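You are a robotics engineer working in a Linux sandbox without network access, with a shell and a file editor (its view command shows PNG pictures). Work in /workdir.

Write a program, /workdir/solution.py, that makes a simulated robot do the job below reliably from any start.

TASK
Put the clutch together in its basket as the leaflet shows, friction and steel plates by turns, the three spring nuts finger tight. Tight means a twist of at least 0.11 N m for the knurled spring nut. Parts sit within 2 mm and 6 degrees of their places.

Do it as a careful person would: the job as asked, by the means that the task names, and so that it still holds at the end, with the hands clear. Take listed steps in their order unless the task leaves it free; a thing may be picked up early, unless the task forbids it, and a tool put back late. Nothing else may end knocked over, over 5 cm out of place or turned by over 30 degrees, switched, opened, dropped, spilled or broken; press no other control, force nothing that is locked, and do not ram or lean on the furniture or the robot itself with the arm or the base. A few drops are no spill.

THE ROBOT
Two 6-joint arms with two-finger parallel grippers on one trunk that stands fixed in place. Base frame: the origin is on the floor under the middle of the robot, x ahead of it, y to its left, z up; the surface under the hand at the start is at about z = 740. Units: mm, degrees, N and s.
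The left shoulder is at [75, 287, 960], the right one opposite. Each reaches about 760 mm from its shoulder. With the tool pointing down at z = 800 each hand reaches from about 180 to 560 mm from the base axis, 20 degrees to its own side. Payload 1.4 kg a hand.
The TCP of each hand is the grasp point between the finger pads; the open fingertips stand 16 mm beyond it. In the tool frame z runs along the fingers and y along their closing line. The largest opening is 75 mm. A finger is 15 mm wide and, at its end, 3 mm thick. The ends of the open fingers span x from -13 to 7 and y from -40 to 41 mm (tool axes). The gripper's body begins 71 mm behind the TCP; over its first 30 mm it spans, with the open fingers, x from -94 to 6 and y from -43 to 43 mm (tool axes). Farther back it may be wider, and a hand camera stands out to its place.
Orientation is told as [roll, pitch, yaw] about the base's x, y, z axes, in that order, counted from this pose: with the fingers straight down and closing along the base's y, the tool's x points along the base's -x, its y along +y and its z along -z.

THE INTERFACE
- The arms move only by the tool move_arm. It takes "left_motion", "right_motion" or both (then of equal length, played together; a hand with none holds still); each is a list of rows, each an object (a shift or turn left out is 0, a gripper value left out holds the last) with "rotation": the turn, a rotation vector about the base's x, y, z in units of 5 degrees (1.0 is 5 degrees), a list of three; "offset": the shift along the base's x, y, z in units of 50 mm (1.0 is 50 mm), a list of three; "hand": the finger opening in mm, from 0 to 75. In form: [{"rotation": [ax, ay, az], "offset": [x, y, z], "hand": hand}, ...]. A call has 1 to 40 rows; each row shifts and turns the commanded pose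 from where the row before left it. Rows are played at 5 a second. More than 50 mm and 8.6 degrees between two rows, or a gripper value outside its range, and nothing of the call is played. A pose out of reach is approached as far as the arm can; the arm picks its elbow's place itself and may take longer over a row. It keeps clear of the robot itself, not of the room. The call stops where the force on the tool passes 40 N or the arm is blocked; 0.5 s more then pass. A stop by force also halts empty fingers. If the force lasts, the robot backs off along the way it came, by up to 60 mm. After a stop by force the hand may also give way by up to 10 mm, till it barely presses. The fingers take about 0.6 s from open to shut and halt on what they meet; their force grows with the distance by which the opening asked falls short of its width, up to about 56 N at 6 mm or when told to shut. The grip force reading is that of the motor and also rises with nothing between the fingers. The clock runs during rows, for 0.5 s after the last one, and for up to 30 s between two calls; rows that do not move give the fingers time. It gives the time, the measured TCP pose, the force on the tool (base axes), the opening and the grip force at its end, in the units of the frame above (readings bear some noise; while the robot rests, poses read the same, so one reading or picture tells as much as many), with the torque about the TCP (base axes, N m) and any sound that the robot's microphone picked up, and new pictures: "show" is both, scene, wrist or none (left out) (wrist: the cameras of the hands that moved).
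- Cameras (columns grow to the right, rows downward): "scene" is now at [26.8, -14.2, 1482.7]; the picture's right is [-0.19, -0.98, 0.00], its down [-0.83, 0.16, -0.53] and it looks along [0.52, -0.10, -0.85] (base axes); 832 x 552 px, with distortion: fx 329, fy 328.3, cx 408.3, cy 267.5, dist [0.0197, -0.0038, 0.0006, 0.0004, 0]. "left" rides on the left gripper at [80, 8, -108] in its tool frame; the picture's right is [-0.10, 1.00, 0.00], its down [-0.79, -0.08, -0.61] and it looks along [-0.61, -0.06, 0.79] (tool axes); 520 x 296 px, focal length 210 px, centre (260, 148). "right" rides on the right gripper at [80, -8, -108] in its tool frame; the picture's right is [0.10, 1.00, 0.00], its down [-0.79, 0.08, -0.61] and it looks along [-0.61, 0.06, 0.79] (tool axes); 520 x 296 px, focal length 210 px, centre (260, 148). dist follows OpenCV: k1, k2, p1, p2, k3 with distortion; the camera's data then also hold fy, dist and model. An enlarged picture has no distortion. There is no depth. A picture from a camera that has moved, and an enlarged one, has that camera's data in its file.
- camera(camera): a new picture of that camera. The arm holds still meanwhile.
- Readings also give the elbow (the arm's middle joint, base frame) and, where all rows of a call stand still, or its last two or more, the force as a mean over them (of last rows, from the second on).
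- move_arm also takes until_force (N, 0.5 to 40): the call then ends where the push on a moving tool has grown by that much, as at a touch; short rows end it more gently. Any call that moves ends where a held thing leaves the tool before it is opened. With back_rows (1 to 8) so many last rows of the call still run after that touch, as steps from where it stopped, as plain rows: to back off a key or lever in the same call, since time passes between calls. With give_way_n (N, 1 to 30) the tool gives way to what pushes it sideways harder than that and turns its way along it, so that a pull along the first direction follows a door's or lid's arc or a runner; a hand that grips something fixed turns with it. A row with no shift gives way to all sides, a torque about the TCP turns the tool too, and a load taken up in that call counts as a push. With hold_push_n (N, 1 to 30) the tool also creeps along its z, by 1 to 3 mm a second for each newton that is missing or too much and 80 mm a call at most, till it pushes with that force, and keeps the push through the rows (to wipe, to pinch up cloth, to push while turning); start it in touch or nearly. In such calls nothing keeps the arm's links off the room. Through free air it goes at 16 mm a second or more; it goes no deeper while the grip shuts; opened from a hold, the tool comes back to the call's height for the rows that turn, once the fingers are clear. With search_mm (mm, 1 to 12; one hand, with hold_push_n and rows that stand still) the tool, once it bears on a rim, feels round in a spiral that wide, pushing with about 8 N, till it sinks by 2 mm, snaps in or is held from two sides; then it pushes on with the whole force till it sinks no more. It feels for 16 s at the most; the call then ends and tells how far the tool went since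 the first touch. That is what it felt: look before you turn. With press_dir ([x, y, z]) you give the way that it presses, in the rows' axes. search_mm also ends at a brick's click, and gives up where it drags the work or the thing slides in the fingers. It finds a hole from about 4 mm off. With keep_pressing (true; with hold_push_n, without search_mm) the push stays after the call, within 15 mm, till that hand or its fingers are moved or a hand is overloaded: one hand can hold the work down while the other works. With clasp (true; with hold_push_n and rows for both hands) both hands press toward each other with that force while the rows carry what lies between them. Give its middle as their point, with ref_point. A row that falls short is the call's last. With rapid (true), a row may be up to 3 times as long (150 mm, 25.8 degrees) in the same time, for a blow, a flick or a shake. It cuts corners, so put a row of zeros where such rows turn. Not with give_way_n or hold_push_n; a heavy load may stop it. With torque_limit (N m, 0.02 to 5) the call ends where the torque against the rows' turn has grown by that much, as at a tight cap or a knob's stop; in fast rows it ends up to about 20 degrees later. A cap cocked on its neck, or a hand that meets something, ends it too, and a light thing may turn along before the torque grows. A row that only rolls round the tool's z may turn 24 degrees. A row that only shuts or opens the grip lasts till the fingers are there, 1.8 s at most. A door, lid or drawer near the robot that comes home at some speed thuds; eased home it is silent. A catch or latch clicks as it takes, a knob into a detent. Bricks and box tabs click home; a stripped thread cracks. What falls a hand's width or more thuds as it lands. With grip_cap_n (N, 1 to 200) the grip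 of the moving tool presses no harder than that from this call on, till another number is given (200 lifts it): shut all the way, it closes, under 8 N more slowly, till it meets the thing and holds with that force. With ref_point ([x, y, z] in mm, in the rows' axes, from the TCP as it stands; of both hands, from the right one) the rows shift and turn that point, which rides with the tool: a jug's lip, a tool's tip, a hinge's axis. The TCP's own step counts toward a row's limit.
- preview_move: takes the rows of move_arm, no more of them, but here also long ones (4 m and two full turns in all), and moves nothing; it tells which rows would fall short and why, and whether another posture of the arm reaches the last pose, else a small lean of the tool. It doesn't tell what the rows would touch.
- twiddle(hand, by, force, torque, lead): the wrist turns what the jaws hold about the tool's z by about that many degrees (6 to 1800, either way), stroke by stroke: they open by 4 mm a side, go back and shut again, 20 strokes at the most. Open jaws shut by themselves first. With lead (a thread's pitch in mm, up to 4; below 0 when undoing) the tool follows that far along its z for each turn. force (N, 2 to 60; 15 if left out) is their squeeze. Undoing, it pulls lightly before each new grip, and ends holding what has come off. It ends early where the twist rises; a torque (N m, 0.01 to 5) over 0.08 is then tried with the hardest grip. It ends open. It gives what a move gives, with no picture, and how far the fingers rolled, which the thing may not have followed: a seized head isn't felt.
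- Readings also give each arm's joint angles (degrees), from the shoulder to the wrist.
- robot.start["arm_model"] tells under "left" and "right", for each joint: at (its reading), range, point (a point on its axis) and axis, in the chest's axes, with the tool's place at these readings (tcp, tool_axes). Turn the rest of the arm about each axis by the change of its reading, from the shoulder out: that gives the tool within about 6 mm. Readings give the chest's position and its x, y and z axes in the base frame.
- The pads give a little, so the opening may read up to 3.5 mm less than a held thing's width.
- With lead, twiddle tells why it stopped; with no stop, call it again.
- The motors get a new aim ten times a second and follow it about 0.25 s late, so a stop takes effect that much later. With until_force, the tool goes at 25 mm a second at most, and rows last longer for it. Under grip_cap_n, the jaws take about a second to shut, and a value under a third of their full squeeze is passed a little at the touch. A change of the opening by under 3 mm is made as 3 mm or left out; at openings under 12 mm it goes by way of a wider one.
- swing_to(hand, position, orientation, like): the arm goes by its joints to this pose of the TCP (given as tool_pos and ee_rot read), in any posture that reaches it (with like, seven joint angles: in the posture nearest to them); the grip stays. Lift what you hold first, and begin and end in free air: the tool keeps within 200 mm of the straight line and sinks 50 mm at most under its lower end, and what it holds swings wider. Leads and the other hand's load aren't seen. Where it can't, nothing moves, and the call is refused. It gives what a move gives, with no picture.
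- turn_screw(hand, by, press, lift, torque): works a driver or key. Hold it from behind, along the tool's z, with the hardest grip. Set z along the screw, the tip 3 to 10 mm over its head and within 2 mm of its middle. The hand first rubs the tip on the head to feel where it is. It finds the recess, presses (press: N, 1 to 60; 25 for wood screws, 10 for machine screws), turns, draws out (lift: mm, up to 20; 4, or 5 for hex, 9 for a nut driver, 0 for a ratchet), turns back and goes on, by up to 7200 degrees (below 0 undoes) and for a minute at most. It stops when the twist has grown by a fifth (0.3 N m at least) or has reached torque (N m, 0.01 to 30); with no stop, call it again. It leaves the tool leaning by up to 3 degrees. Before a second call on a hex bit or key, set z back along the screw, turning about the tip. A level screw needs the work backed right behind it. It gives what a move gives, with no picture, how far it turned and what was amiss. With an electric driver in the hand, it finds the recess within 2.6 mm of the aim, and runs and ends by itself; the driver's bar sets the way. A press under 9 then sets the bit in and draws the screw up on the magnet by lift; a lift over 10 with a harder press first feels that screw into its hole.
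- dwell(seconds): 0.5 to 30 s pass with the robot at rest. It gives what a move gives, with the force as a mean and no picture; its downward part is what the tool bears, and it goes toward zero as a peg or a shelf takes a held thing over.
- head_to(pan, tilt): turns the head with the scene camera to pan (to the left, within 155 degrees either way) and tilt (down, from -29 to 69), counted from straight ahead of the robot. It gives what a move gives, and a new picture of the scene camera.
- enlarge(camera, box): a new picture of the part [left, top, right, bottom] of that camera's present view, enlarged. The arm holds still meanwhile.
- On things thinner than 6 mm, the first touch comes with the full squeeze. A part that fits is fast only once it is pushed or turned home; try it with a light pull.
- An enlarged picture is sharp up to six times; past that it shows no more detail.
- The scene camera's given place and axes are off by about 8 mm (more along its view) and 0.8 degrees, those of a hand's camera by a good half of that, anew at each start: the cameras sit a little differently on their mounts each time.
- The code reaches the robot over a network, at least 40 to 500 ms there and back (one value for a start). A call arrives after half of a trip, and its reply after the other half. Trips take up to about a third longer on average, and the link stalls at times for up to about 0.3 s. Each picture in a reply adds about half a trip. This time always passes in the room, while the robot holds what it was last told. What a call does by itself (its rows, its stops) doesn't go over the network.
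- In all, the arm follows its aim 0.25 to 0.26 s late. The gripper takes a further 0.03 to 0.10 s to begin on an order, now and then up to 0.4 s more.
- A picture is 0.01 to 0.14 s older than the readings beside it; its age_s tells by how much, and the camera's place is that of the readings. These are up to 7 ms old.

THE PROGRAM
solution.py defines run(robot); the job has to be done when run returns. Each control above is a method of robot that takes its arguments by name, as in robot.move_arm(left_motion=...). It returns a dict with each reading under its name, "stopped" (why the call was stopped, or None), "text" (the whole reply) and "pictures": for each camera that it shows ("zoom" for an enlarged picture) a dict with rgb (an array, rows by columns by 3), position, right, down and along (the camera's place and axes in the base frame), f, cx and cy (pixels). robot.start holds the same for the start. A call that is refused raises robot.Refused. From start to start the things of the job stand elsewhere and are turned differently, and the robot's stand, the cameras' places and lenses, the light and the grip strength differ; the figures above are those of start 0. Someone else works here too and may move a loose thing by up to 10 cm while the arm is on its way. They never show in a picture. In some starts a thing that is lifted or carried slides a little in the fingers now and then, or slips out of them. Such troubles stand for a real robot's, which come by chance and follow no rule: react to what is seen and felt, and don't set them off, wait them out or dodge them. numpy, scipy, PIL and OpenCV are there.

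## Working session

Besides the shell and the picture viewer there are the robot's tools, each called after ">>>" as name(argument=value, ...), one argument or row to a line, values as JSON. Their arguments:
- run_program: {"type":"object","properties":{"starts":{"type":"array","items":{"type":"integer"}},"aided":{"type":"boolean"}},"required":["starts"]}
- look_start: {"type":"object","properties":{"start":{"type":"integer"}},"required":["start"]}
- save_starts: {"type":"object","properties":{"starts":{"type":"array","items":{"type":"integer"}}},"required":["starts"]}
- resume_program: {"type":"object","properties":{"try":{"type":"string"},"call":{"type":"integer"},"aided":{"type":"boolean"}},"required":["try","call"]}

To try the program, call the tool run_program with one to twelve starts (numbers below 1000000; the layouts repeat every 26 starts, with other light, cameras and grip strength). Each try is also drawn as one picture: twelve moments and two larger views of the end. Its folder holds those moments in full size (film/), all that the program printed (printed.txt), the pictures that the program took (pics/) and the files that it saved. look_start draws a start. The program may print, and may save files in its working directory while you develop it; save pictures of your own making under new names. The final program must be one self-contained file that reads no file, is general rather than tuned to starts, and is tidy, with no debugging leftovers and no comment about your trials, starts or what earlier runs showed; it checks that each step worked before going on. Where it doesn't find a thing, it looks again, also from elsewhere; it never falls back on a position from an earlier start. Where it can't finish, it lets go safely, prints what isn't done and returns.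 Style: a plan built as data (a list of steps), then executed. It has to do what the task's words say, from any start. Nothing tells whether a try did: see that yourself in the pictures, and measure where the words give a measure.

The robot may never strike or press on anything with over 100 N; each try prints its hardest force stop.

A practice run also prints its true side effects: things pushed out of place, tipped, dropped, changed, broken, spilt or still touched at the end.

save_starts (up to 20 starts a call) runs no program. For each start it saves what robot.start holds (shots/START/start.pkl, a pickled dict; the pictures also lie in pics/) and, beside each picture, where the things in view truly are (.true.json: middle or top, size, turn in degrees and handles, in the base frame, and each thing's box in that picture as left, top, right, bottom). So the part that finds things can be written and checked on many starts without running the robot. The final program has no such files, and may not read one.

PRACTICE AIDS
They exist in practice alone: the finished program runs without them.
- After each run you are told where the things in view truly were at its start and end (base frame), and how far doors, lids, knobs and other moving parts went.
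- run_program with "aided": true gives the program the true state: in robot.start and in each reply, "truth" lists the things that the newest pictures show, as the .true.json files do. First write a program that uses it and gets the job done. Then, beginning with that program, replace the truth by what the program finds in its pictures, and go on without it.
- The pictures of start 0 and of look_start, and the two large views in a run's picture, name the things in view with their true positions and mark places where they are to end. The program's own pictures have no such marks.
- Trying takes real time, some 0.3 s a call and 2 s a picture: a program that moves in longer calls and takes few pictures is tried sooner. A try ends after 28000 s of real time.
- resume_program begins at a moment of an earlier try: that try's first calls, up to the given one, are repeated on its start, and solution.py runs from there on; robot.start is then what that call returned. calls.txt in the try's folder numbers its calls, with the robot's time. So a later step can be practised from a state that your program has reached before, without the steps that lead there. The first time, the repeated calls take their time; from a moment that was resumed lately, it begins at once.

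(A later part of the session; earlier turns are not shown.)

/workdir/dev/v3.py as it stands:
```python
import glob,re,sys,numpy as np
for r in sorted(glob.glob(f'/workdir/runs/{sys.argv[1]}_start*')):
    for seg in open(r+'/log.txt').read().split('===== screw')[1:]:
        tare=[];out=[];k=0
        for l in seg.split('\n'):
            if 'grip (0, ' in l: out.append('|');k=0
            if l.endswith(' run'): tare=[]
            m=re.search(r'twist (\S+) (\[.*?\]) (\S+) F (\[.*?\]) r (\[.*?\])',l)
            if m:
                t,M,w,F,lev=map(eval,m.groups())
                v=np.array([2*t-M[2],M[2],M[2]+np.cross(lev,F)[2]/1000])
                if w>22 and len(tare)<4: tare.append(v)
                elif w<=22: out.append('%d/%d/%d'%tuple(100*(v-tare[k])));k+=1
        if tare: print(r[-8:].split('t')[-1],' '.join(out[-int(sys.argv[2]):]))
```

>>> run_program(
  starts=[59,60,61,62,63,64,78,79,80,81,83,84],
)

```text
start 59: the program ran to its end; ended at 1766 s after 1100 calls; force stops 0; side effects: none; picture: runs/040_start59/film.png
truly, at the start (base frame, mm): clutch hub middle [630.0, 155.0, 775.0], turned -90.0 degrees; friction plate middle [630.0, 305.0, 760.0], turned -90.0 degrees; steel clutch plate middle [630.0, -155.0, 759.0], turned -90.0 degrees; friction plate middle [465.0, 305.0, 760.0], turned -90.0 degrees; steel clutch plate middle [630.0, -305.0, 759.0], turned -90.0 degrees; friction plate middle [465.0, 155.0, 760.0], turned -90.0 degrees; pressure plate middle [454.0, -364.0, 759.0], turned 47.0 degrees; clutch spring middle [535.0, -106.0, 759.0], turned 31.0 degrees; clutch spring middle [473.0, -159.0, 759.0], turned -59.0 degrees; clutch spring middle [529.0, -234.0, 759.0], turned -155.0 degrees; knurled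 spring nut middle [413.0, -62.0, 755.0], turned -27.0 degrees; knurled spring nut middle [383.0, -141.0, 755.0], turned -67.0 degrees; knurled spring nut middle [385.0, -246.0, 755.0], turned -114.0 degrees; clutch parts board middle [545.0, 0.0, 749.0], turned -90.0 degrees; clutch basket middle [615.0, 0.0, 778.0], turned -90.0 degrees
truly, at the end (base frame, mm): clutch hub middle [615.0, 0.0, 811.0], turned -90.0 degrees; friction plate middle [615.0, 0.0, 791.0], turned -151.0 degrees; steel clutch plate middle [615.0, 0.0, 799.0], turned -30.0 degrees; friction plate middle [615.0, 0.0, 796.0], turned -151.0 degrees; steel clutch plate middle [615.0, 0.0, 793.0], turned -30.0 degrees; friction plate middle [615.0, 0.0, 801.0], turned -91.0 degrees; pressure plate middle [615.0, 0.0, 813.0], turned 150.0 degrees; clutch spring middle [638.0, 1.0, 817.0], turned 27.0 degrees; clutch spring middle [604.0, 20.0, 817.0], turned -41.0 degrees; clutch spring middle [604.0, -19.0, 817.0], turned -126.0 degrees; knurled spring nut middle [604.0, 19.0, 834.0], turned -80.0 degrees; knurled spring nut middle [604.0, -20.0, 834.0], turned -141.0 degrees; knurled spring nut middle [638.0, 0.0, 834.0], turned -139.0 degrees
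Done: find the basket
Done: calibrate the hands
Done: put in the hub
Done: put in friction plate 1
Done: put in steel plate 1
Done: put in friction plate 2
Done: put in steel plate 2
Done: put in friction plate 3
Done: put on the pressure plate
Done: put on spring 1
Done: put on spring 2
Done: put on spring 3
Done: screw on nut 1
Done: screw on nut 2
Done: screw on nut 3
Done: withdraw and check

start 60: the program ran to its end; ended at 1562 s after 957 calls; force stops 0; side effects: none; picture: runs/040_start60/film.png
truly, at the start (base frame, mm): clutch hub middle [630.0, 155.0, 775.0], turned -90.0 degrees; friction plate middle [630.0, 305.0, 760.0], turned -90.0 degrees; steel clutch plate middle [630.0, -155.0, 759.0], turned -90.0 degrees; friction plate middle [465.0, 305.0, 760.0], turned -90.0 degrees; steel clutch plate middle [630.0, -305.0, 759.0], turned -90.0 degrees; friction plate middle [465.0, 155.0, 760.0], turned -90.0 degrees; pressure plate middle [464.0, -376.0, 759.0], turned 39.0 degrees; clutch spring middle [479.0, -46.0, 759.0], turned -90.0 degrees; clutch spring middle [492.0, -100.0, 759.0], turned 151.0 degrees; clutch spring middle [500.0, -190.0, 759.0], turned -90.0 degrees; knurled spring nut middle [435.0, -47.0, 755.0], turned -98.0 degrees; knurled spring nut middle [424.0, -139.0, 755.0], turned -93.0 degrees; knurled spring nut middle [400.0, -191.0, 755.0], turned 105.0 degrees; clutch parts board middle [545.0, 0.0, 749.0], turned -90.0 degrees; clutch basket middle [615.0, 0.0, 778.0], turned -90.0 degrees
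truly, at the end (base frame, mm): clutch hub middle [615.0, -1.0, 811.0], turned -91.0 degrees; friction plate middle [615.0, 0.0, 791.0], turned -151.0 degrees; steel clutch plate middle [616.0, -1.0, 799.0], turned -31.0 degrees; friction plate middle [615.0, 0.0, 796.0], turned -151.0 degrees; steel clutch plate middle [616.0, 0.0, 793.0], turned -31.0 degrees; friction plate middle [615.0, 0.0, 801.0], turned -91.0 degrees; pressure plate middle [615.0, 0.0, 813.0], turned 29.0 degrees; clutch spring middle [604.0, 19.0, 817.0], turned -84.0 degrees; clutch spring middle [603.0, -20.0, 817.0], turned 149.0 degrees; clutch spring middle [637.0, 0.0, 817.0], turned -93.0 degrees; knurled spring nut middle [638.0, -1.0, 834.0], turned -115.0 degrees; knurled spring nut middle [604.0, -20.0, 834.0], turned -151.0 degrees; knurled spring nut middle [604.0, 19.0, 834.0], turned 82.0 degrees
Done: find the basket
Done: calibrate the hands
Done: put in the hub
Done: put in friction plate 1
Done: put in steel plate 1
Done: put in friction plate 2
Done: put in steel plate 2
Done: put in friction plate 3
Done: put on the pressure plate
Done: put on spring 1
Done: put on spring 2
Done: put on spring 3
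Done: screw on nut 1
Done: screw on nut 2
Done: screw on nut 3
Done: withdraw and check

start 61: the program ran to its end; ended at 1719 s after 869 calls; force stops 0; side effects: none; picture: runs/040_start61/film.png
truly, at the start (base frame, mm): clutch hub middle [688.0, 51.0, 775.0], turned 83.0 degrees; friction plate middle [630.0, 205.0, 760.0], turned -90.0 degrees; steel clutch plate middle [630.0, -255.0, 759.0], turned -90.0 degrees; friction plate middle [465.0, 205.0, 760.0], turned -90.0 degrees; steel clutch plate middle [630.0, -405.0, 759.0], turned -90.0 degrees; friction plate middle [465.0, 55.0, 760.0], turned -90.0 degrees; pressure plate middle [422.0, -431.0, 759.0], turned 3.0 degrees; clutch spring middle [500.0, -190.0, 759.0], turned -90.0 degrees; clutch spring middle [552.0, -236.0, 759.0], turned 155.0 degrees; clutch spring middle [543.0, -302.0, 759.0], turned -167.0 degrees; knurled spring nut middle [481.0, -152.0, 755.0], turned -77.0 degrees; knurled spring nut middle [422.0, -274.0, 755.0], turned -134.0 degrees; knurled spring nut middle [364.0, -287.0, 749.0], turned 86.0 degrees; clutch parts board middle [545.0, -100.0, 749.0], turned -90.0 degrees; clutch basket middle [615.0, -100.0, 778.0], turned -90.0 degrees
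truly, at the end (base frame, mm): clutch hub middle [615.0, -101.0, 811.0], turned 29.0 degrees; friction plate middle [615.0, -100.0, 801.0], turned -151.0 degrees; friction plate middle [615.0, -100.0, 791.0], turned -91.0 degrees; steel clutch plate middle [615.0, -101.0, 793.0], turned -30.0 degrees; friction plate middle [615.0, -100.0, 796.0], turned -91.0 degrees; pressure plate middle [615.0, -101.0, 813.0], turned 30.0 degrees; clutch spring middle [637.0, -101.0, 817.0], turned -75.0 degrees; clutch spring middle [603.0, -82.0, 817.0], turned 153.0 degrees; clutch spring middle [603.0, -120.0, 817.0], turned -110.0 degrees; knurled spring nut middle [604.0, -81.0, 834.0], turned -137.0 degrees; knurled spring nut middle [637.0, -101.0, 834.0], turned -144.0 degrees; knurled spring nut middle [603.0, -120.0, 834.0], turned 55.0 degrees
Done: find the basket
Done: calibrate the hands
Done: put in the hub
Done: put in friction plate 1
Done: put in steel plate 1
Done: put in friction plate 2
Done: put in steel plate 2
Done: put in friction plate 3
Done: put on the pressure plate
Done: put on spring 1
Done: put on spring 2
put on spring 3: the spring is not seen where it was
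Done: put on spring 3
Done: screw on nut 1
Done: screw on nut 2
Done: screw on nut 3
Done: withdraw and check

start 62: the program ran to its end; ended at 1392 s after 863 calls; force stops 0; side effects: none; picture: runs/040_start62/film.png
truly, at the start (base frame, mm): clutch hub middle [630.0, 55.0, 775.0], turned -90.0 degrees; friction plate middle [630.0, 205.0, 760.0], turned -90.0 degrees; steel clutch plate middle [630.0, -255.0, 759.0], turned -90.0 degrees; friction plate middle [465.0, 205.0, 760.0], turned -90.0 degrees; steel clutch plate middle [630.0, -405.0, 759.0], turned -90.0 degrees; friction plate middle [465.0, 55.0, 760.0], turned -90.0 degrees; pressure plate middle [462.0, -450.0, 759.0], turned -172.0 degrees; clutch spring middle [534.0, -198.0, 759.0], turned 14.0 degrees; clutch spring middle [527.0, -273.0, 759.0], turned 148.0 degrees; clutch spring middle [539.0, -323.0, 759.0], turned -90.0 degrees; knurled spring nut middle [493.0, -141.0, 755.0], turned 76.0 degrees; knurled spring nut middle [410.0, -222.0, 755.0], turned 100.0 degrees; knurled spring nut middle [382.0, -301.0, 755.0], turned -62.0 degrees; clutch parts board middle [545.0, -100.0, 749.0], turned -90.0 degrees; clutch basket middle [615.0, -100.0, 778.0], turned -90.0 degrees
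truly, at the end (base frame, mm): clutch hub middle [615.0, -100.0, 811.0], turned -90.0 degrees; friction plate middle [615.0, -100.0, 801.0], turned -150.0 degrees; steel clutch plate middle [615.0, -101.0, 799.0], turned -30.0 degrees; friction plate middle [615.0, -100.0, 796.0], turned -150.0 degrees; friction plate middle [615.0, -100.0, 791.0], turned -91.0 degrees; pressure plate middle [615.0, -100.0, 813.0], turned -90.0 degrees; clutch spring middle [604.0, -81.0, 817.0], turned 11.0 degrees; clutch spring middle [637.0, -100.0, 817.0], turned 177.0 degrees; clutch spring middle [604.0, -119.0, 817.0], turned -58.0 degrees; knurled spring nut middle [604.0, -81.0, 834.0], turned 16.0 degrees; knurled spring nut middle [638.0, -101.0, 834.0], turned 49.0 degrees; knurled spring nut middle [604.0, -120.0, 834.0], turned -125.0 degrees
Done: find the basket
Done: calibrate the hands
Done: put in the hub
Done: put in friction plate 1
Done: put in steel plate 1
Done: put in friction plate 2
Done: put in steel plate 2
Done: put in friction plate 3
Done: put on the pressure plate
Done: put on spring 1
Done: put on spring 2
Done: put on spring 3
Done: screw on nut 1
Done: screw on nut 2
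Done: screw on nut 3
Done: withdraw and check

start 63: the program ran to its end; ended at 1726 s after 945 calls; force stops 0; side effects: none; picture: runs/040_start63/film.png
truly, at the start (base frame, mm): clutch hub middle [719.0, 196.0, 774.0], turned 89.0 degrees; friction plate middle [630.0, 355.0, 760.0], turned -90.0 degrees; steel clutch plate middle [630.0, -105.0, 759.0], turned -90.0 degrees; friction plate middle [465.0, 355.0, 760.0], turned -90.0 degrees; steel clutch plate middle [630.0, -255.0, 759.0], turned -90.0 degrees; friction plate middle [465.0, 205.0, 760.0], turned -90.0 degrees; pressure plate middle [430.0, -231.0, 759.0], turned 92.0 degrees; clutch spring middle [488.0, 17.0, 759.0], turned -25.0 degrees; clutch spring middle [540.0, -83.0, 759.0], turned -78.0 degrees; clutch spring middle [461.0, -113.0, 759.0], turned -17.0 degrees; knurled spring nut middle [440.0, -40.0, 755.0], turned -90.0 degrees; knurled spring nut middle [398.0, -63.0, 755.0], turned 121.0 degrees; knurled spring nut middle [384.0, -142.0, 755.0], turned 18.0 degrees; clutch parts board middle [545.0, 50.0, 749.0], turned -90.0 degrees; clutch basket middle [615.0, 50.0, 778.0], turned -90.0 degrees
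truly, at the end (base frame, mm): clutch hub middle [615.0, 50.0, 811.0], turned 30.0 degrees; friction plate middle [615.0, 50.0, 791.0], turned -151.0 degrees; friction plate middle [615.0, 50.0, 796.0], turned -151.0 degrees; steel clutch plate middle [615.0, 50.0, 793.0], turned -31.0 degrees; friction plate middle [615.0, 50.0, 801.0], turned -91.0 degrees; pressure plate middle [615.0, 50.0, 813.0], turned 149.0 degrees; clutch spring middle [603.0, 31.0, 817.0], turned -44.0 degrees; clutch spring middle [603.0, 70.0, 817.0], turned 2.0 degrees; clutch spring middle [637.0, 51.0, 817.0], turned -5.0 degrees; knurled spring nut middle [604.0, 69.0, 834.0], turned -139.0 degrees; knurled spring nut middle [638.0, 50.0, 834.0], turned 88.0 degrees; knurled spring nut middle [604.0, 30.0, 834.0], turned -21.0 degrees
Done: find the basket
Done: calibrate the hands
Done: put in the hub
Done: put in friction plate 1
Done: put in steel plate 1
Done: put in friction plate 2
Done: put in steel plate 2
Done: put in friction plate 3
Done: put on the pressure plate
Done: put on spring 1
Done: put on spring 2
put on spring 3: the spring is not seen where it was
Done: put on spring 3
Done: screw on nut 1
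Done: screw on nut 2
Done: screw on nut 3
Done: withdraw and check

start 64: the program ran to its end; ended at 1674 s after 859 calls; force stops 0; side effects: none; picture: runs/040_start64/film.png
truly, at the start (base frame, mm): clutch hub middle [646.0, 158.0, 775.0], turned -163.0 degrees; friction plate middle [580.0, 305.0, 760.0], turned -90.0 degrees; steel clutch plate middle [580.0, -155.0, 759.0], turned -90.0 degrees; friction plate middle [415.0, 305.0, 760.0], turned -90.0 degrees; steel clutch plate middle [580.0, -305.0, 759.0], turned -90.0 degrees; friction plate middle [415.0, 155.0, 760.0], turned -90.0 degrees; pressure plate middle [387.0, -327.0, 759.0], turned -18.0 degrees; clutch spring middle [448.0, -38.0, 759.0], turned -161.0 degrees; clutch spring middle [495.0, -110.0, 759.0], turned 45.0 degrees; clutch spring middle [451.0, -206.0, 759.0], turned -107.0 degrees; knurled spring nut middle [397.0, -19.0, 755.0], turned -134.0 degrees; knurled spring nut middle [321.0, -139.0, 751.0], turned 111.0 degrees; knurled spring nut middle [358.0, -186.0, 755.0], turned -73.0 degrees; clutch parts board middle [495.0, 0.0, 749.0], turned -90.0 degrees; clutch basket middle [565.0, 0.0, 778.0], turned -90.0 degrees
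truly, at the end (base frame, mm): clutch hub middle [565.0, -1.0, 811.0], turned 148.0 degrees; friction plate middle [565.0, 0.0, 791.0], turned -151.0 degrees; steel clutch plate middle [565.0, -1.0, 799.0], turned -31.0 degrees; friction plate middle [565.0, -1.0, 796.0], turned -151.0 degrees; steel clutch plate middle [565.0, -1.0, 793.0], turned -31.0 degrees; friction plate middle [565.0, 0.0, 801.0], turned -91.0 degrees; pressure plate middle [565.0, -1.0, 813.0], turned 30.0 degrees; clutch spring middle [554.0, 18.0, 817.0], turned -163.0 degrees; clutch spring middle [587.0, -1.0, 817.0], turned 53.0 degrees; clutch spring middle [553.0, -19.0, 817.0], turned -91.0 degrees; knurled spring nut middle [554.0, 19.0, 834.0], turned 172.0 degrees; knurled spring nut middle [553.0, -20.0, 834.0], turned 152.0 degrees; knurled spring nut middle [588.0, -1.0, 834.0], turned -87.0 degrees
Done: find the basket
Done: calibrate the hands
Done: put in the hub
Done: put in friction plate 1
Done: put in steel plate 1
Done: put in friction plate 2
Done: put in steel plate 2
Done: put in friction plate 3
Done: put on the pressure plate
Done: put on spring 1
Done: put on spring 2
Done: put on spring 3
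Done: screw on nut 1
Done: screw on nut 2
Done: screw on nut 3
Done: withdraw and check

start 78: the program ran to its end; ended at 1557 s after 883 calls; force stops 0; side effects: none; picture: runs/040_start78/film.png
truly, at the start (base frame, mm): clutch hub middle [619.0, 114.0, 775.0], turned 101.0 degrees; friction plate middle [580.0, 255.0, 760.0], turned -90.0 degrees; steel clutch plate middle [580.0, -205.0, 759.0], turned -90.0 degrees; friction plate middle [415.0, 255.0, 760.0], turned -90.0 degrees; steel clutch plate middle [580.0, -355.0, 759.0], turned -90.0 degrees; friction plate middle [415.0, 105.0, 760.0], turned -90.0 degrees; pressure plate middle [353.0, -403.0, 759.0], turned -170.0 degrees; clutch spring middle [420.0, -109.0, 759.0], turned 171.0 degrees; clutch spring middle [441.0, -174.0, 759.0], turned -63.0 degrees; clutch spring middle [489.0, -236.0, 759.0], turned -149.0 degrees; knurled spring nut middle [352.0, -96.0, 755.0], turned 162.0 degrees; knurled spring nut middle [360.0, -204.0, 755.0], turned -100.0 degrees; knurled spring nut middle [335.0, -296.0, 755.0], turned -109.0 degrees; clutch parts board middle [495.0, -50.0, 749.0], turned -90.0 degrees; clutch basket middle [565.0, -50.0, 778.0], turned -90.0 degrees
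truly, at the end (base frame, mm): clutch hub middle [565.0, -51.0, 811.0], turned 29.0 degrees; friction plate middle [565.0, -50.0, 791.0], turned -151.0 degrees; friction plate middle [565.0, -50.0, 796.0], turned -151.0 degrees; steel clutch plate middle [565.0, -50.0, 793.0], turned -31.0 degrees; friction plate middle [565.0, -50.0, 801.0], turned -90.0 degrees; pressure plate middle [565.0, -50.0, 813.0], turned -91.0 degrees; clutch spring middle [587.0, -51.0, 817.0], turned 179.0 degrees; clutch spring middle [553.0, -70.0, 817.0], turned -61.0 degrees; clutch spring middle [554.0, -30.0, 817.0], turned -128.0 degrees; knurled spring nut middle [554.0, -31.0, 834.0], turned 104.0 degrees; knurled spring nut middle [588.0, -51.0, 834.0], turned -136.0 degrees; knurled spring nut middle [553.0, -70.0, 834.0], turned -142.0 degrees
Done: find the basket
Done: calibrate the hands
Done: put in the hub
Done: put in friction plate 1
Done: put in steel plate 1
Done: put in friction plate 2
Done: put in steel plate 2
Done: put in friction plate 3
Done: put on the pressure plate
Done: put on spring 1
Done: put on spring 2
Done: put on spring 3
Done: screw on nut 1
Done: screw on nut 2
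Done: screw on nut 3
Done: withdraw and check

start 79: the program ran to its end; ended at 1991 s after 1070 calls; force stops 0; side effects: none; picture: runs/040_start79/film.png
truly, at the start (base frame, mm): clutch hub middle [704.0, 169.0, 775.0], turned 11.0 degrees; friction plate middle [630.0, 305.0, 760.0], turned -90.0 degrees; steel clutch plate middle [630.0, -155.0, 759.0], turned -90.0 degrees; friction plate middle [465.0, 305.0, 760.0], turned -90.0 degrees; steel clutch plate middle [630.0, -305.0, 759.0], turned -90.0 degrees; friction plate middle [465.0, 155.0, 760.0], turned -90.0 degrees; pressure plate middle [404.0, -379.0, 759.0], turned 54.0 degrees; clutch spring middle [500.0, -90.0, 759.0], turned -90.0 degrees; clutch spring middle [537.0, -129.0, 759.0], turned -13.0 degrees; clutch spring middle [480.0, -190.0, 759.0], turned -172.0 degrees; knurled spring nut middle [405.0, -78.0, 755.0], turned -132.0 degrees; knurled spring nut middle [440.0, -116.0, 755.0], turned -94.0 degrees; knurled spring nut middle [424.0, -207.0, 755.0], turned 6.0 degrees; clutch parts board middle [545.0, 0.0, 749.0], turned -90.0 degrees; clutch basket middle [615.0, 0.0, 778.0], turned -90.0 degrees
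truly, at the end (base frame, mm): clutch hub middle [615.0, 0.0, 811.0], turned 29.0 degrees; friction plate middle [615.0, 0.0, 791.0], turned -151.0 degrees; steel clutch plate middle [615.0, 0.0, 799.0], turned -30.0 degrees; friction plate middle [615.0, 0.0, 796.0], turned -151.0 degrees; steel clutch plate middle [616.0, 0.0, 793.0], turned -30.0 degrees; friction plate middle [615.0, 0.0, 801.0], turned -151.0 degrees; pressure plate middle [615.0, 0.0, 813.0], turned 150.0 degrees; clutch spring middle [605.0, 20.0, 817.0], turned -78.0 degrees; clutch spring middle [604.0, -19.0, 817.0], turned 2.0 degrees; clutch spring middle [637.0, 0.0, 817.0], turned -159.0 degrees; knurled spring nut middle [604.0, -20.0, 834.0], turned 168.0 degrees; knurled spring nut middle [605.0, 19.0, 834.0], turned -133.0 degrees; knurled spring nut middle [638.0, -1.0, 834.0], turned -14.0 degrees
Done: find the basket
Done: calibrate the hands
Done: put in the hub
Done: put in friction plate 1
Done: put in steel plate 1
Done: put in friction plate 2
Done: put in steel plate 2
Done: put in friction plate 3
Done: put on the pressure plate
Done: put on spring 1
Done: put on spring 2
Done: put on spring 3
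Done: screw on nut 1
Done: screw on nut 2
Done: screw on nut 3
Done: withdraw and check

start 80: the program ran to its end; ended at 1668 s after 832 calls; force stops 0; side effects: none; picture: runs/040_start80/film.png
truly, at the start (base frame, mm): clutch hub middle [671.0, 175.0, 773.0], turned 93.0 degrees; friction plate middle [580.0, 305.0, 760.0], turned -90.0 degrees; steel clutch plate middle [580.0, -155.0, 759.0], turned -90.0 degrees; friction plate middle [415.0, 305.0, 760.0], turned -90.0 degrees; steel clutch plate middle [580.0, -305.0, 759.0], turned -90.0 degrees; friction plate middle [415.0, 155.0, 760.0], turned -90.0 degrees; pressure plate middle [417.0, -378.0, 759.0], turned 120.0 degrees; clutch spring middle [450.0, -90.0, 759.0], turned -90.0 degrees; clutch spring middle [450.0, -140.0, 759.0], turned -90.0 degrees; clutch spring middle [485.0, -174.0, 759.0], turned 25.0 degrees; knurled spring nut middle [372.0, -72.0, 755.0], turned -179.0 degrees; knurled spring nut middle [418.0, -156.0, 755.0], turned -68.0 degrees; knurled spring nut middle [311.0, -209.0, 746.0], turned 27.0 degrees; clutch parts board middle [495.0, 0.0, 749.0], turned -90.0 degrees; clutch basket middle [565.0, 0.0, 778.0], turned -90.0 degrees
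truly, at the end (base frame, mm): clutch hub middle [565.0, -1.0, 811.0], turned 29.0 degrees; friction plate middle [565.0, 0.0, 791.0], turned -151.0 degrees; steel clutch plate middle [565.0, -1.0, 799.0], turned -31.0 degrees; friction plate middle [565.0, 0.0, 796.0], turned -151.0 degrees; steel clutch plate middle [565.0, -1.0, 793.0], turned -31.0 degrees; friction plate middle [565.0, 0.0, 801.0], turned -90.0 degrees; pressure plate middle [565.0, 0.0, 813.0], turned 149.0 degrees; clutch spring middle [587.0, -1.0, 817.0], turned -90.0 degrees; clutch spring middle [554.0, 19.0, 817.0], turned -85.0 degrees; clutch spring middle [553.0, -20.0, 817.0], turned 59.0 degrees; knurled spring nut middle [587.0, -1.0, 834.0], turned 151.0 degrees; knurled spring nut middle [554.0, 19.0, 834.0], turned -116.0 degrees; knurled spring nut middle [553.0, -20.0, 834.0], turned -55.0 degrees
Done: find the basket
Done: calibrate the hands
Done: put in the hub
Done: put in friction plate 1
Done: put in steel plate 1
Done: put in friction plate 2
Done: put in steel plate 2
Done: put in friction plate 3
Done: put on the pressure plate
Done: put on spring 1
Done: put on spring 2
Done: put on spring 3
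Done: screw on nut 1
Done: screw on nut 2
Done: screw on nut 3
Done: withdraw and check

start 81: the program ran to its end; ended at 1468 s after 879 calls; force stops 0; side effects: none; picture: runs/040_start81/film.png
truly, at the start (base frame, mm): clutch hub middle [600.0, 57.0, 775.0], turned 73.0 degrees; friction plate middle [530.0, 205.0, 760.0], turned -90.0 degrees; steel clutch plate middle [530.0, -255.0, 759.0], turned -90.0 degrees; friction plate middle [365.0, 205.0, 760.0], turned -90.0 degrees; steel clutch plate middle [530.0, -405.0, 759.0], turned -90.0 degrees; friction plate middle [365.0, 55.0, 760.0], turned -90.0 degrees; pressure plate middle [316.0, -392.0, 759.0], turned 11.0 degrees; clutch spring middle [415.0, -176.0, 759.0], turned 77.0 degrees; clutch spring middle [449.0, -233.0, 759.0], turned 26.0 degrees; clutch spring middle [408.0, -301.0, 759.0], turned -123.0 degrees; knurled spring nut middle [312.0, -193.0, 755.0], turned 170.0 degrees; knurled spring nut middle [355.0, -228.0, 755.0], turned 88.0 degrees; knurled spring nut middle [365.0, -298.0, 755.0], turned -4.0 degrees; clutch parts board middle [445.0, -100.0, 749.0], turned -90.0 degrees; clutch basket middle [515.0, -100.0, 778.0], turned -90.0 degrees; leaflet middle [749.0, -323.0, 873.0], turned -86.0 degrees
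truly, at the end (base frame, mm): clutch hub middle [515.0, -100.0, 811.0], turned 29.0 degrees; friction plate middle [515.0, -100.0, 791.0], turned -151.0 degrees; steel clutch plate middle [515.0, -100.0, 799.0], turned -31.0 degrees; friction plate middle [515.0, -100.0, 796.0], turned -151.0 degrees; steel clutch plate middle [515.0, -100.0, 793.0], turned -31.0 degrees; friction plate middle [515.0, -100.0, 801.0], turned -151.0 degrees; pressure plate middle [515.0, -100.0, 813.0], turned 29.0 degrees; clutch spring middle [537.0, -101.0, 817.0], turned 106.0 degrees; clutch spring middle [504.0, -81.0, 817.0], turned 52.0 degrees; clutch spring middle [503.0, -119.0, 817.0], turned -97.0 degrees; knurled spring nut middle [504.0, -120.0, 834.0], turned 104.0 degrees; knurled spring nut middle [504.0, -81.0, 834.0], turned 61.0 degrees; knurled spring nut middle [538.0, -101.0, 834.0], turned 3.0 degrees
Done: find the basket
Done: calibrate the hands
Done: put in the hub
Done: put in friction plate 1
Done: put in steel plate 1
Done: put in friction plate 2
Done: put in steel plate 2
Done: put in friction plate 3
Done: put on the pressure plate
Done: put on spring 1
Done: put on spring 2
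Done: put on spring 3
Done: screw on nut 1
Done: screw on nut 2
Done: screw on nut 3
Done: withdraw and check

start 83: the program ran to its end; ended at 1608 s after 913 calls; force stops 0; side effects: none; picture: runs/040_start83/film.png
truly, at the start (base frame, mm): clutch hub middle [580.0, 155.0, 775.0], turned -90.0 degrees; friction plate middle [580.0, 305.0, 760.0], turned -90.0 degrees; steel clutch plate middle [580.0, -155.0, 759.0], turned -90.0 degrees; friction plate middle [415.0, 305.0, 760.0], turned -90.0 degrees; steel clutch plate middle [580.0, -305.0, 759.0], turned -90.0 degrees; friction plate middle [415.0, 155.0, 760.0], turned -90.0 degrees; pressure plate middle [354.0, -305.0, 759.0], turned 109.0 degrees; clutch spring middle [427.0, -59.0, 759.0], turned 168.0 degrees; clutch spring middle [480.0, -149.0, 759.0], turned 141.0 degrees; clutch spring middle [460.0, -267.0, 759.0], turned 50.0 degrees; knurled spring nut middle [391.0, -41.0, 755.0], turned -126.0 degrees; knurled spring nut middle [380.0, -156.0, 755.0], turned 102.0 degrees; knurled spring nut middle [354.0, -210.0, 755.0], turned -174.0 degrees; clutch parts board middle [495.0, 0.0, 749.0], turned -90.0 degrees; clutch basket middle [565.0, 0.0, 778.0], turned -90.0 degrees
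truly, at the end (base frame, mm): clutch hub middle [565.0, -1.0, 811.0], turned -91.0 degrees; friction plate middle [565.0, 0.0, 796.0], turned -151.0 degrees; friction plate middle [565.0, 0.0, 791.0], turned -151.0 degrees; steel clutch plate middle [565.0, -1.0, 793.0], turned -30.0 degrees; friction plate middle [565.0, 0.0, 801.0], turned -151.0 degrees; pressure plate middle [565.0, 0.0, 813.0], turned 150.0 degrees; clutch spring middle [554.0, 20.0, 817.0], turned -163.0 degrees; clutch spring middle [587.0, 0.0, 817.0], turned 157.0 degrees; clutch spring middle [553.0, -19.0, 817.0], turned 120.0 degrees; knurled spring nut middle [588.0, -1.0, 834.0], turned -160.0 degrees; knurled spring nut middle [553.0, -20.0, 834.0], turned 34.0 degrees; knurled spring nut middle [554.0, 19.0, 834.0], turned 154.0 degrees
Done: find the basket
Done: calibrate the hands
Done: put in the hub
Done: put in friction plate 1
Done: put in steel plate 1
Done: put in friction plate 2
Done: put in steel plate 2
Done: put in friction plate 3
Done: put on the pressure plate
Done: put on spring 1
Done: put on spring 2
put on spring 3: the spring is not seen where it was
Done: put on spring 3
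Done: screw on nut 1
Done: screw on nut 2
Done: screw on nut 3
Done: withdraw and check

start 84: the program ran to its end; ended at 1997 s after 1024 calls; force stops 0; side effects: none; picture: runs/040_start84/film.png
truly, at the start (base frame, mm): clutch hub middle [676.0, 88.0, 775.0], turned 93.0 degrees; friction plate middle [630.0, 255.0, 760.0], turned -90.0 degrees; steel clutch plate middle [630.0, -205.0, 759.0], turned -90.0 degrees; friction plate middle [465.0, 255.0, 760.0], turned -90.0 degrees; steel clutch plate middle [630.0, -355.0, 759.0], turned -90.0 degrees; friction plate middle [465.0, 105.0, 760.0], turned -90.0 degrees; pressure plate middle [476.0, -384.0, 759.0], turned 154.0 degrees; clutch spring middle [497.0, -102.0, 759.0], turned -19.0 degrees; clutch spring middle [522.0, -184.0, 759.0], turned -109.0 degrees; clutch spring middle [527.0, -235.0, 759.0], turned -102.0 degrees; knurled spring nut middle [450.0, -116.0, 755.0], turned 28.0 degrees; knurled spring nut middle [407.0, -159.0, 755.0], turned -19.0 degrees; knurled spring nut middle [435.0, -269.0, 755.0], turned 110.0 degrees; clutch parts board middle [545.0, -50.0, 749.0], turned -90.0 degrees; clutch basket middle [615.0, -50.0, 778.0], turned -90.0 degrees
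truly, at the end (base frame, mm): clutch hub middle [615.0, -51.0, 811.0], turned 29.0 degrees; friction plate middle [615.0, -50.0, 791.0], turned -151.0 degrees; friction plate middle [615.0, -50.0, 796.0], turned -151.0 degrees; steel clutch plate middle [615.0, -50.0, 793.0], turned -31.0 degrees; friction plate middle [615.0, -50.0, 801.0], turned -91.0 degrees; pressure plate middle [615.0, -51.0, 813.0], turned 150.0 degrees; clutch spring middle [603.0, -31.0, 817.0], turned -23.0 degrees; clutch spring middle [637.0, -51.0, 817.0], turned -50.0 degrees; clutch spring middle [603.0, -70.0, 817.0], turned -74.0 degrees; knurled spring nut middle [604.0, -31.0, 834.0], turned -32.0 degrees; knurled spring nut middle [604.0, -70.0, 834.0], turned -66.0 degrees; knurled spring nut middle [638.0, -51.0, 834.0], turned 113.0 degrees
Done: find the basket
Done: calibrate the hands
Done: put in the hub
Done: put in friction plate 1
Done: put in steel plate 1
Done: put in friction plate 2
Done: put in steel plate 2
Done: put in friction plate 3
Done: put on the pressure plate
Done: put on spring 1
Done: put on spring 2
Done: put on spring 3
Done: screw on nut 1
Done: screw on nut 2
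Done: screw on nut 3
Done: withdraw and check
```

```bash
cd /workdir && ls && ls src dev && wc -l src/* && diff -r src dev/src_040 && echo same; python dev/v3.py 040 3 2>&1 | tail -50
```

```text
__pycache__
dev
dump.py
pics
runs
shots
solution.py
src
start0
dev:
arm1.py
arm2.py
arm3.py
arm4.pkl
base.py
dbg.py
dbg_old.py
e1.py
e2.py
e3.py
e4.py
e5.py
ed.py
env.py
feas.py
fing.py
fit.py
gear.py
held_cases.pkl
hx.pkl
hx.py
hx1.py
hx2.pkl
hx2.py
hx3.py
hx4.pkl
hx4.py
hx5.py
kin.py
m2.py
meas0.py
meas1.py
mk.sh
mont.py
names.py
off.py
pic.py
plot.py
refit.py
shape.py
sp.py
sp2.py
sp3.py
src_025
src_030
src_032
src_034
src_040
src_old
st.sh
sv.py
sv2.py
t1.py
t2.py
t3.py
t4.py
th.py
u1.py
u2.py
u3.py
u4.py
u5.py
u6.py
u7.py
v1.py
v2.py
v3.py
v4.py
v5.py
v6.py
x1.py
x10.py
x2.py
x3.py
x4.py
x5.py
x6.py
x7.py
x8.py
x9.py
y1.py
y2.py
y3.py
y4.py
y5.py
y6.py
y7.py
y8.py

src:
a_geometry.py
b_shapes.py
c_belief.py
d_vision.py
e_arm.py
f_cell.py
g_find.py
h_plan.py
i_handle.py
j_nuts.py
k_job.py
   103 src/a_geometry.py
   269 src/b_shapes.py
    99 src/c_belief.py
   260 src/d_vision.py
   286 src/e_arm.py
   136 src/f_cell.py
   163 src/g_find.py
   134 src/h_plan.py
   185 src/i_handle.py
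   115 src/j_nuts.py
   248 src/k_job.py
  1998 total
same
59 33/24/23 | 26/26/27
59 35/15/13 | 35/25/21
59 25/13/10 13/22/21 37/29/27
60 26/18/16 | 28/14/14
60 | 28/9/9 28/16/15
60 31/14/13 | 27/20/21
61 | 19/9/6 28/21/21
61 | 24/10/9 44/24/23
61 33/26/26 | 37/36/32
62 28/21/26 | 23/31/32
62 24/17/17 | 25/15/16
62 27/26/26 | 42/31/33
63 | 22/15/11 32/28/28
63 38/23/24 | 34/20/19
63 35/20/20 | 40/18/14
64 20/21/20 | 22/25/24
64 | 12/11/11 27/28/27
64 29/17/17 | 21/26/22
78 | 13/19/19 28/30/29
78 21/22/23 | 24/17/11
78 25/16/14 | 36/21/17
79 | 25/9/7 17/28/29
79 22/24/27 | 32/10/11
79 | 14/-5/-5 30/28/28
80 23/17/18 | 30/22/19
80 34/37/39 | 42/25/20
80 23/18/17 | 37/32/32
81 33/16/15 | 26/18/18
81 25/21/20 | 34/18/18
81 | 15/4/5 39/31/30
83 | 21/16/14 25/17/16
83 19/23/24 | 28/30/30
83 24/16/17 | 32/32/32
84 24/21/22 | 25/15/18
84 26/21/23 | 36/28/30
84 23/24/27 | 28/22/23
```

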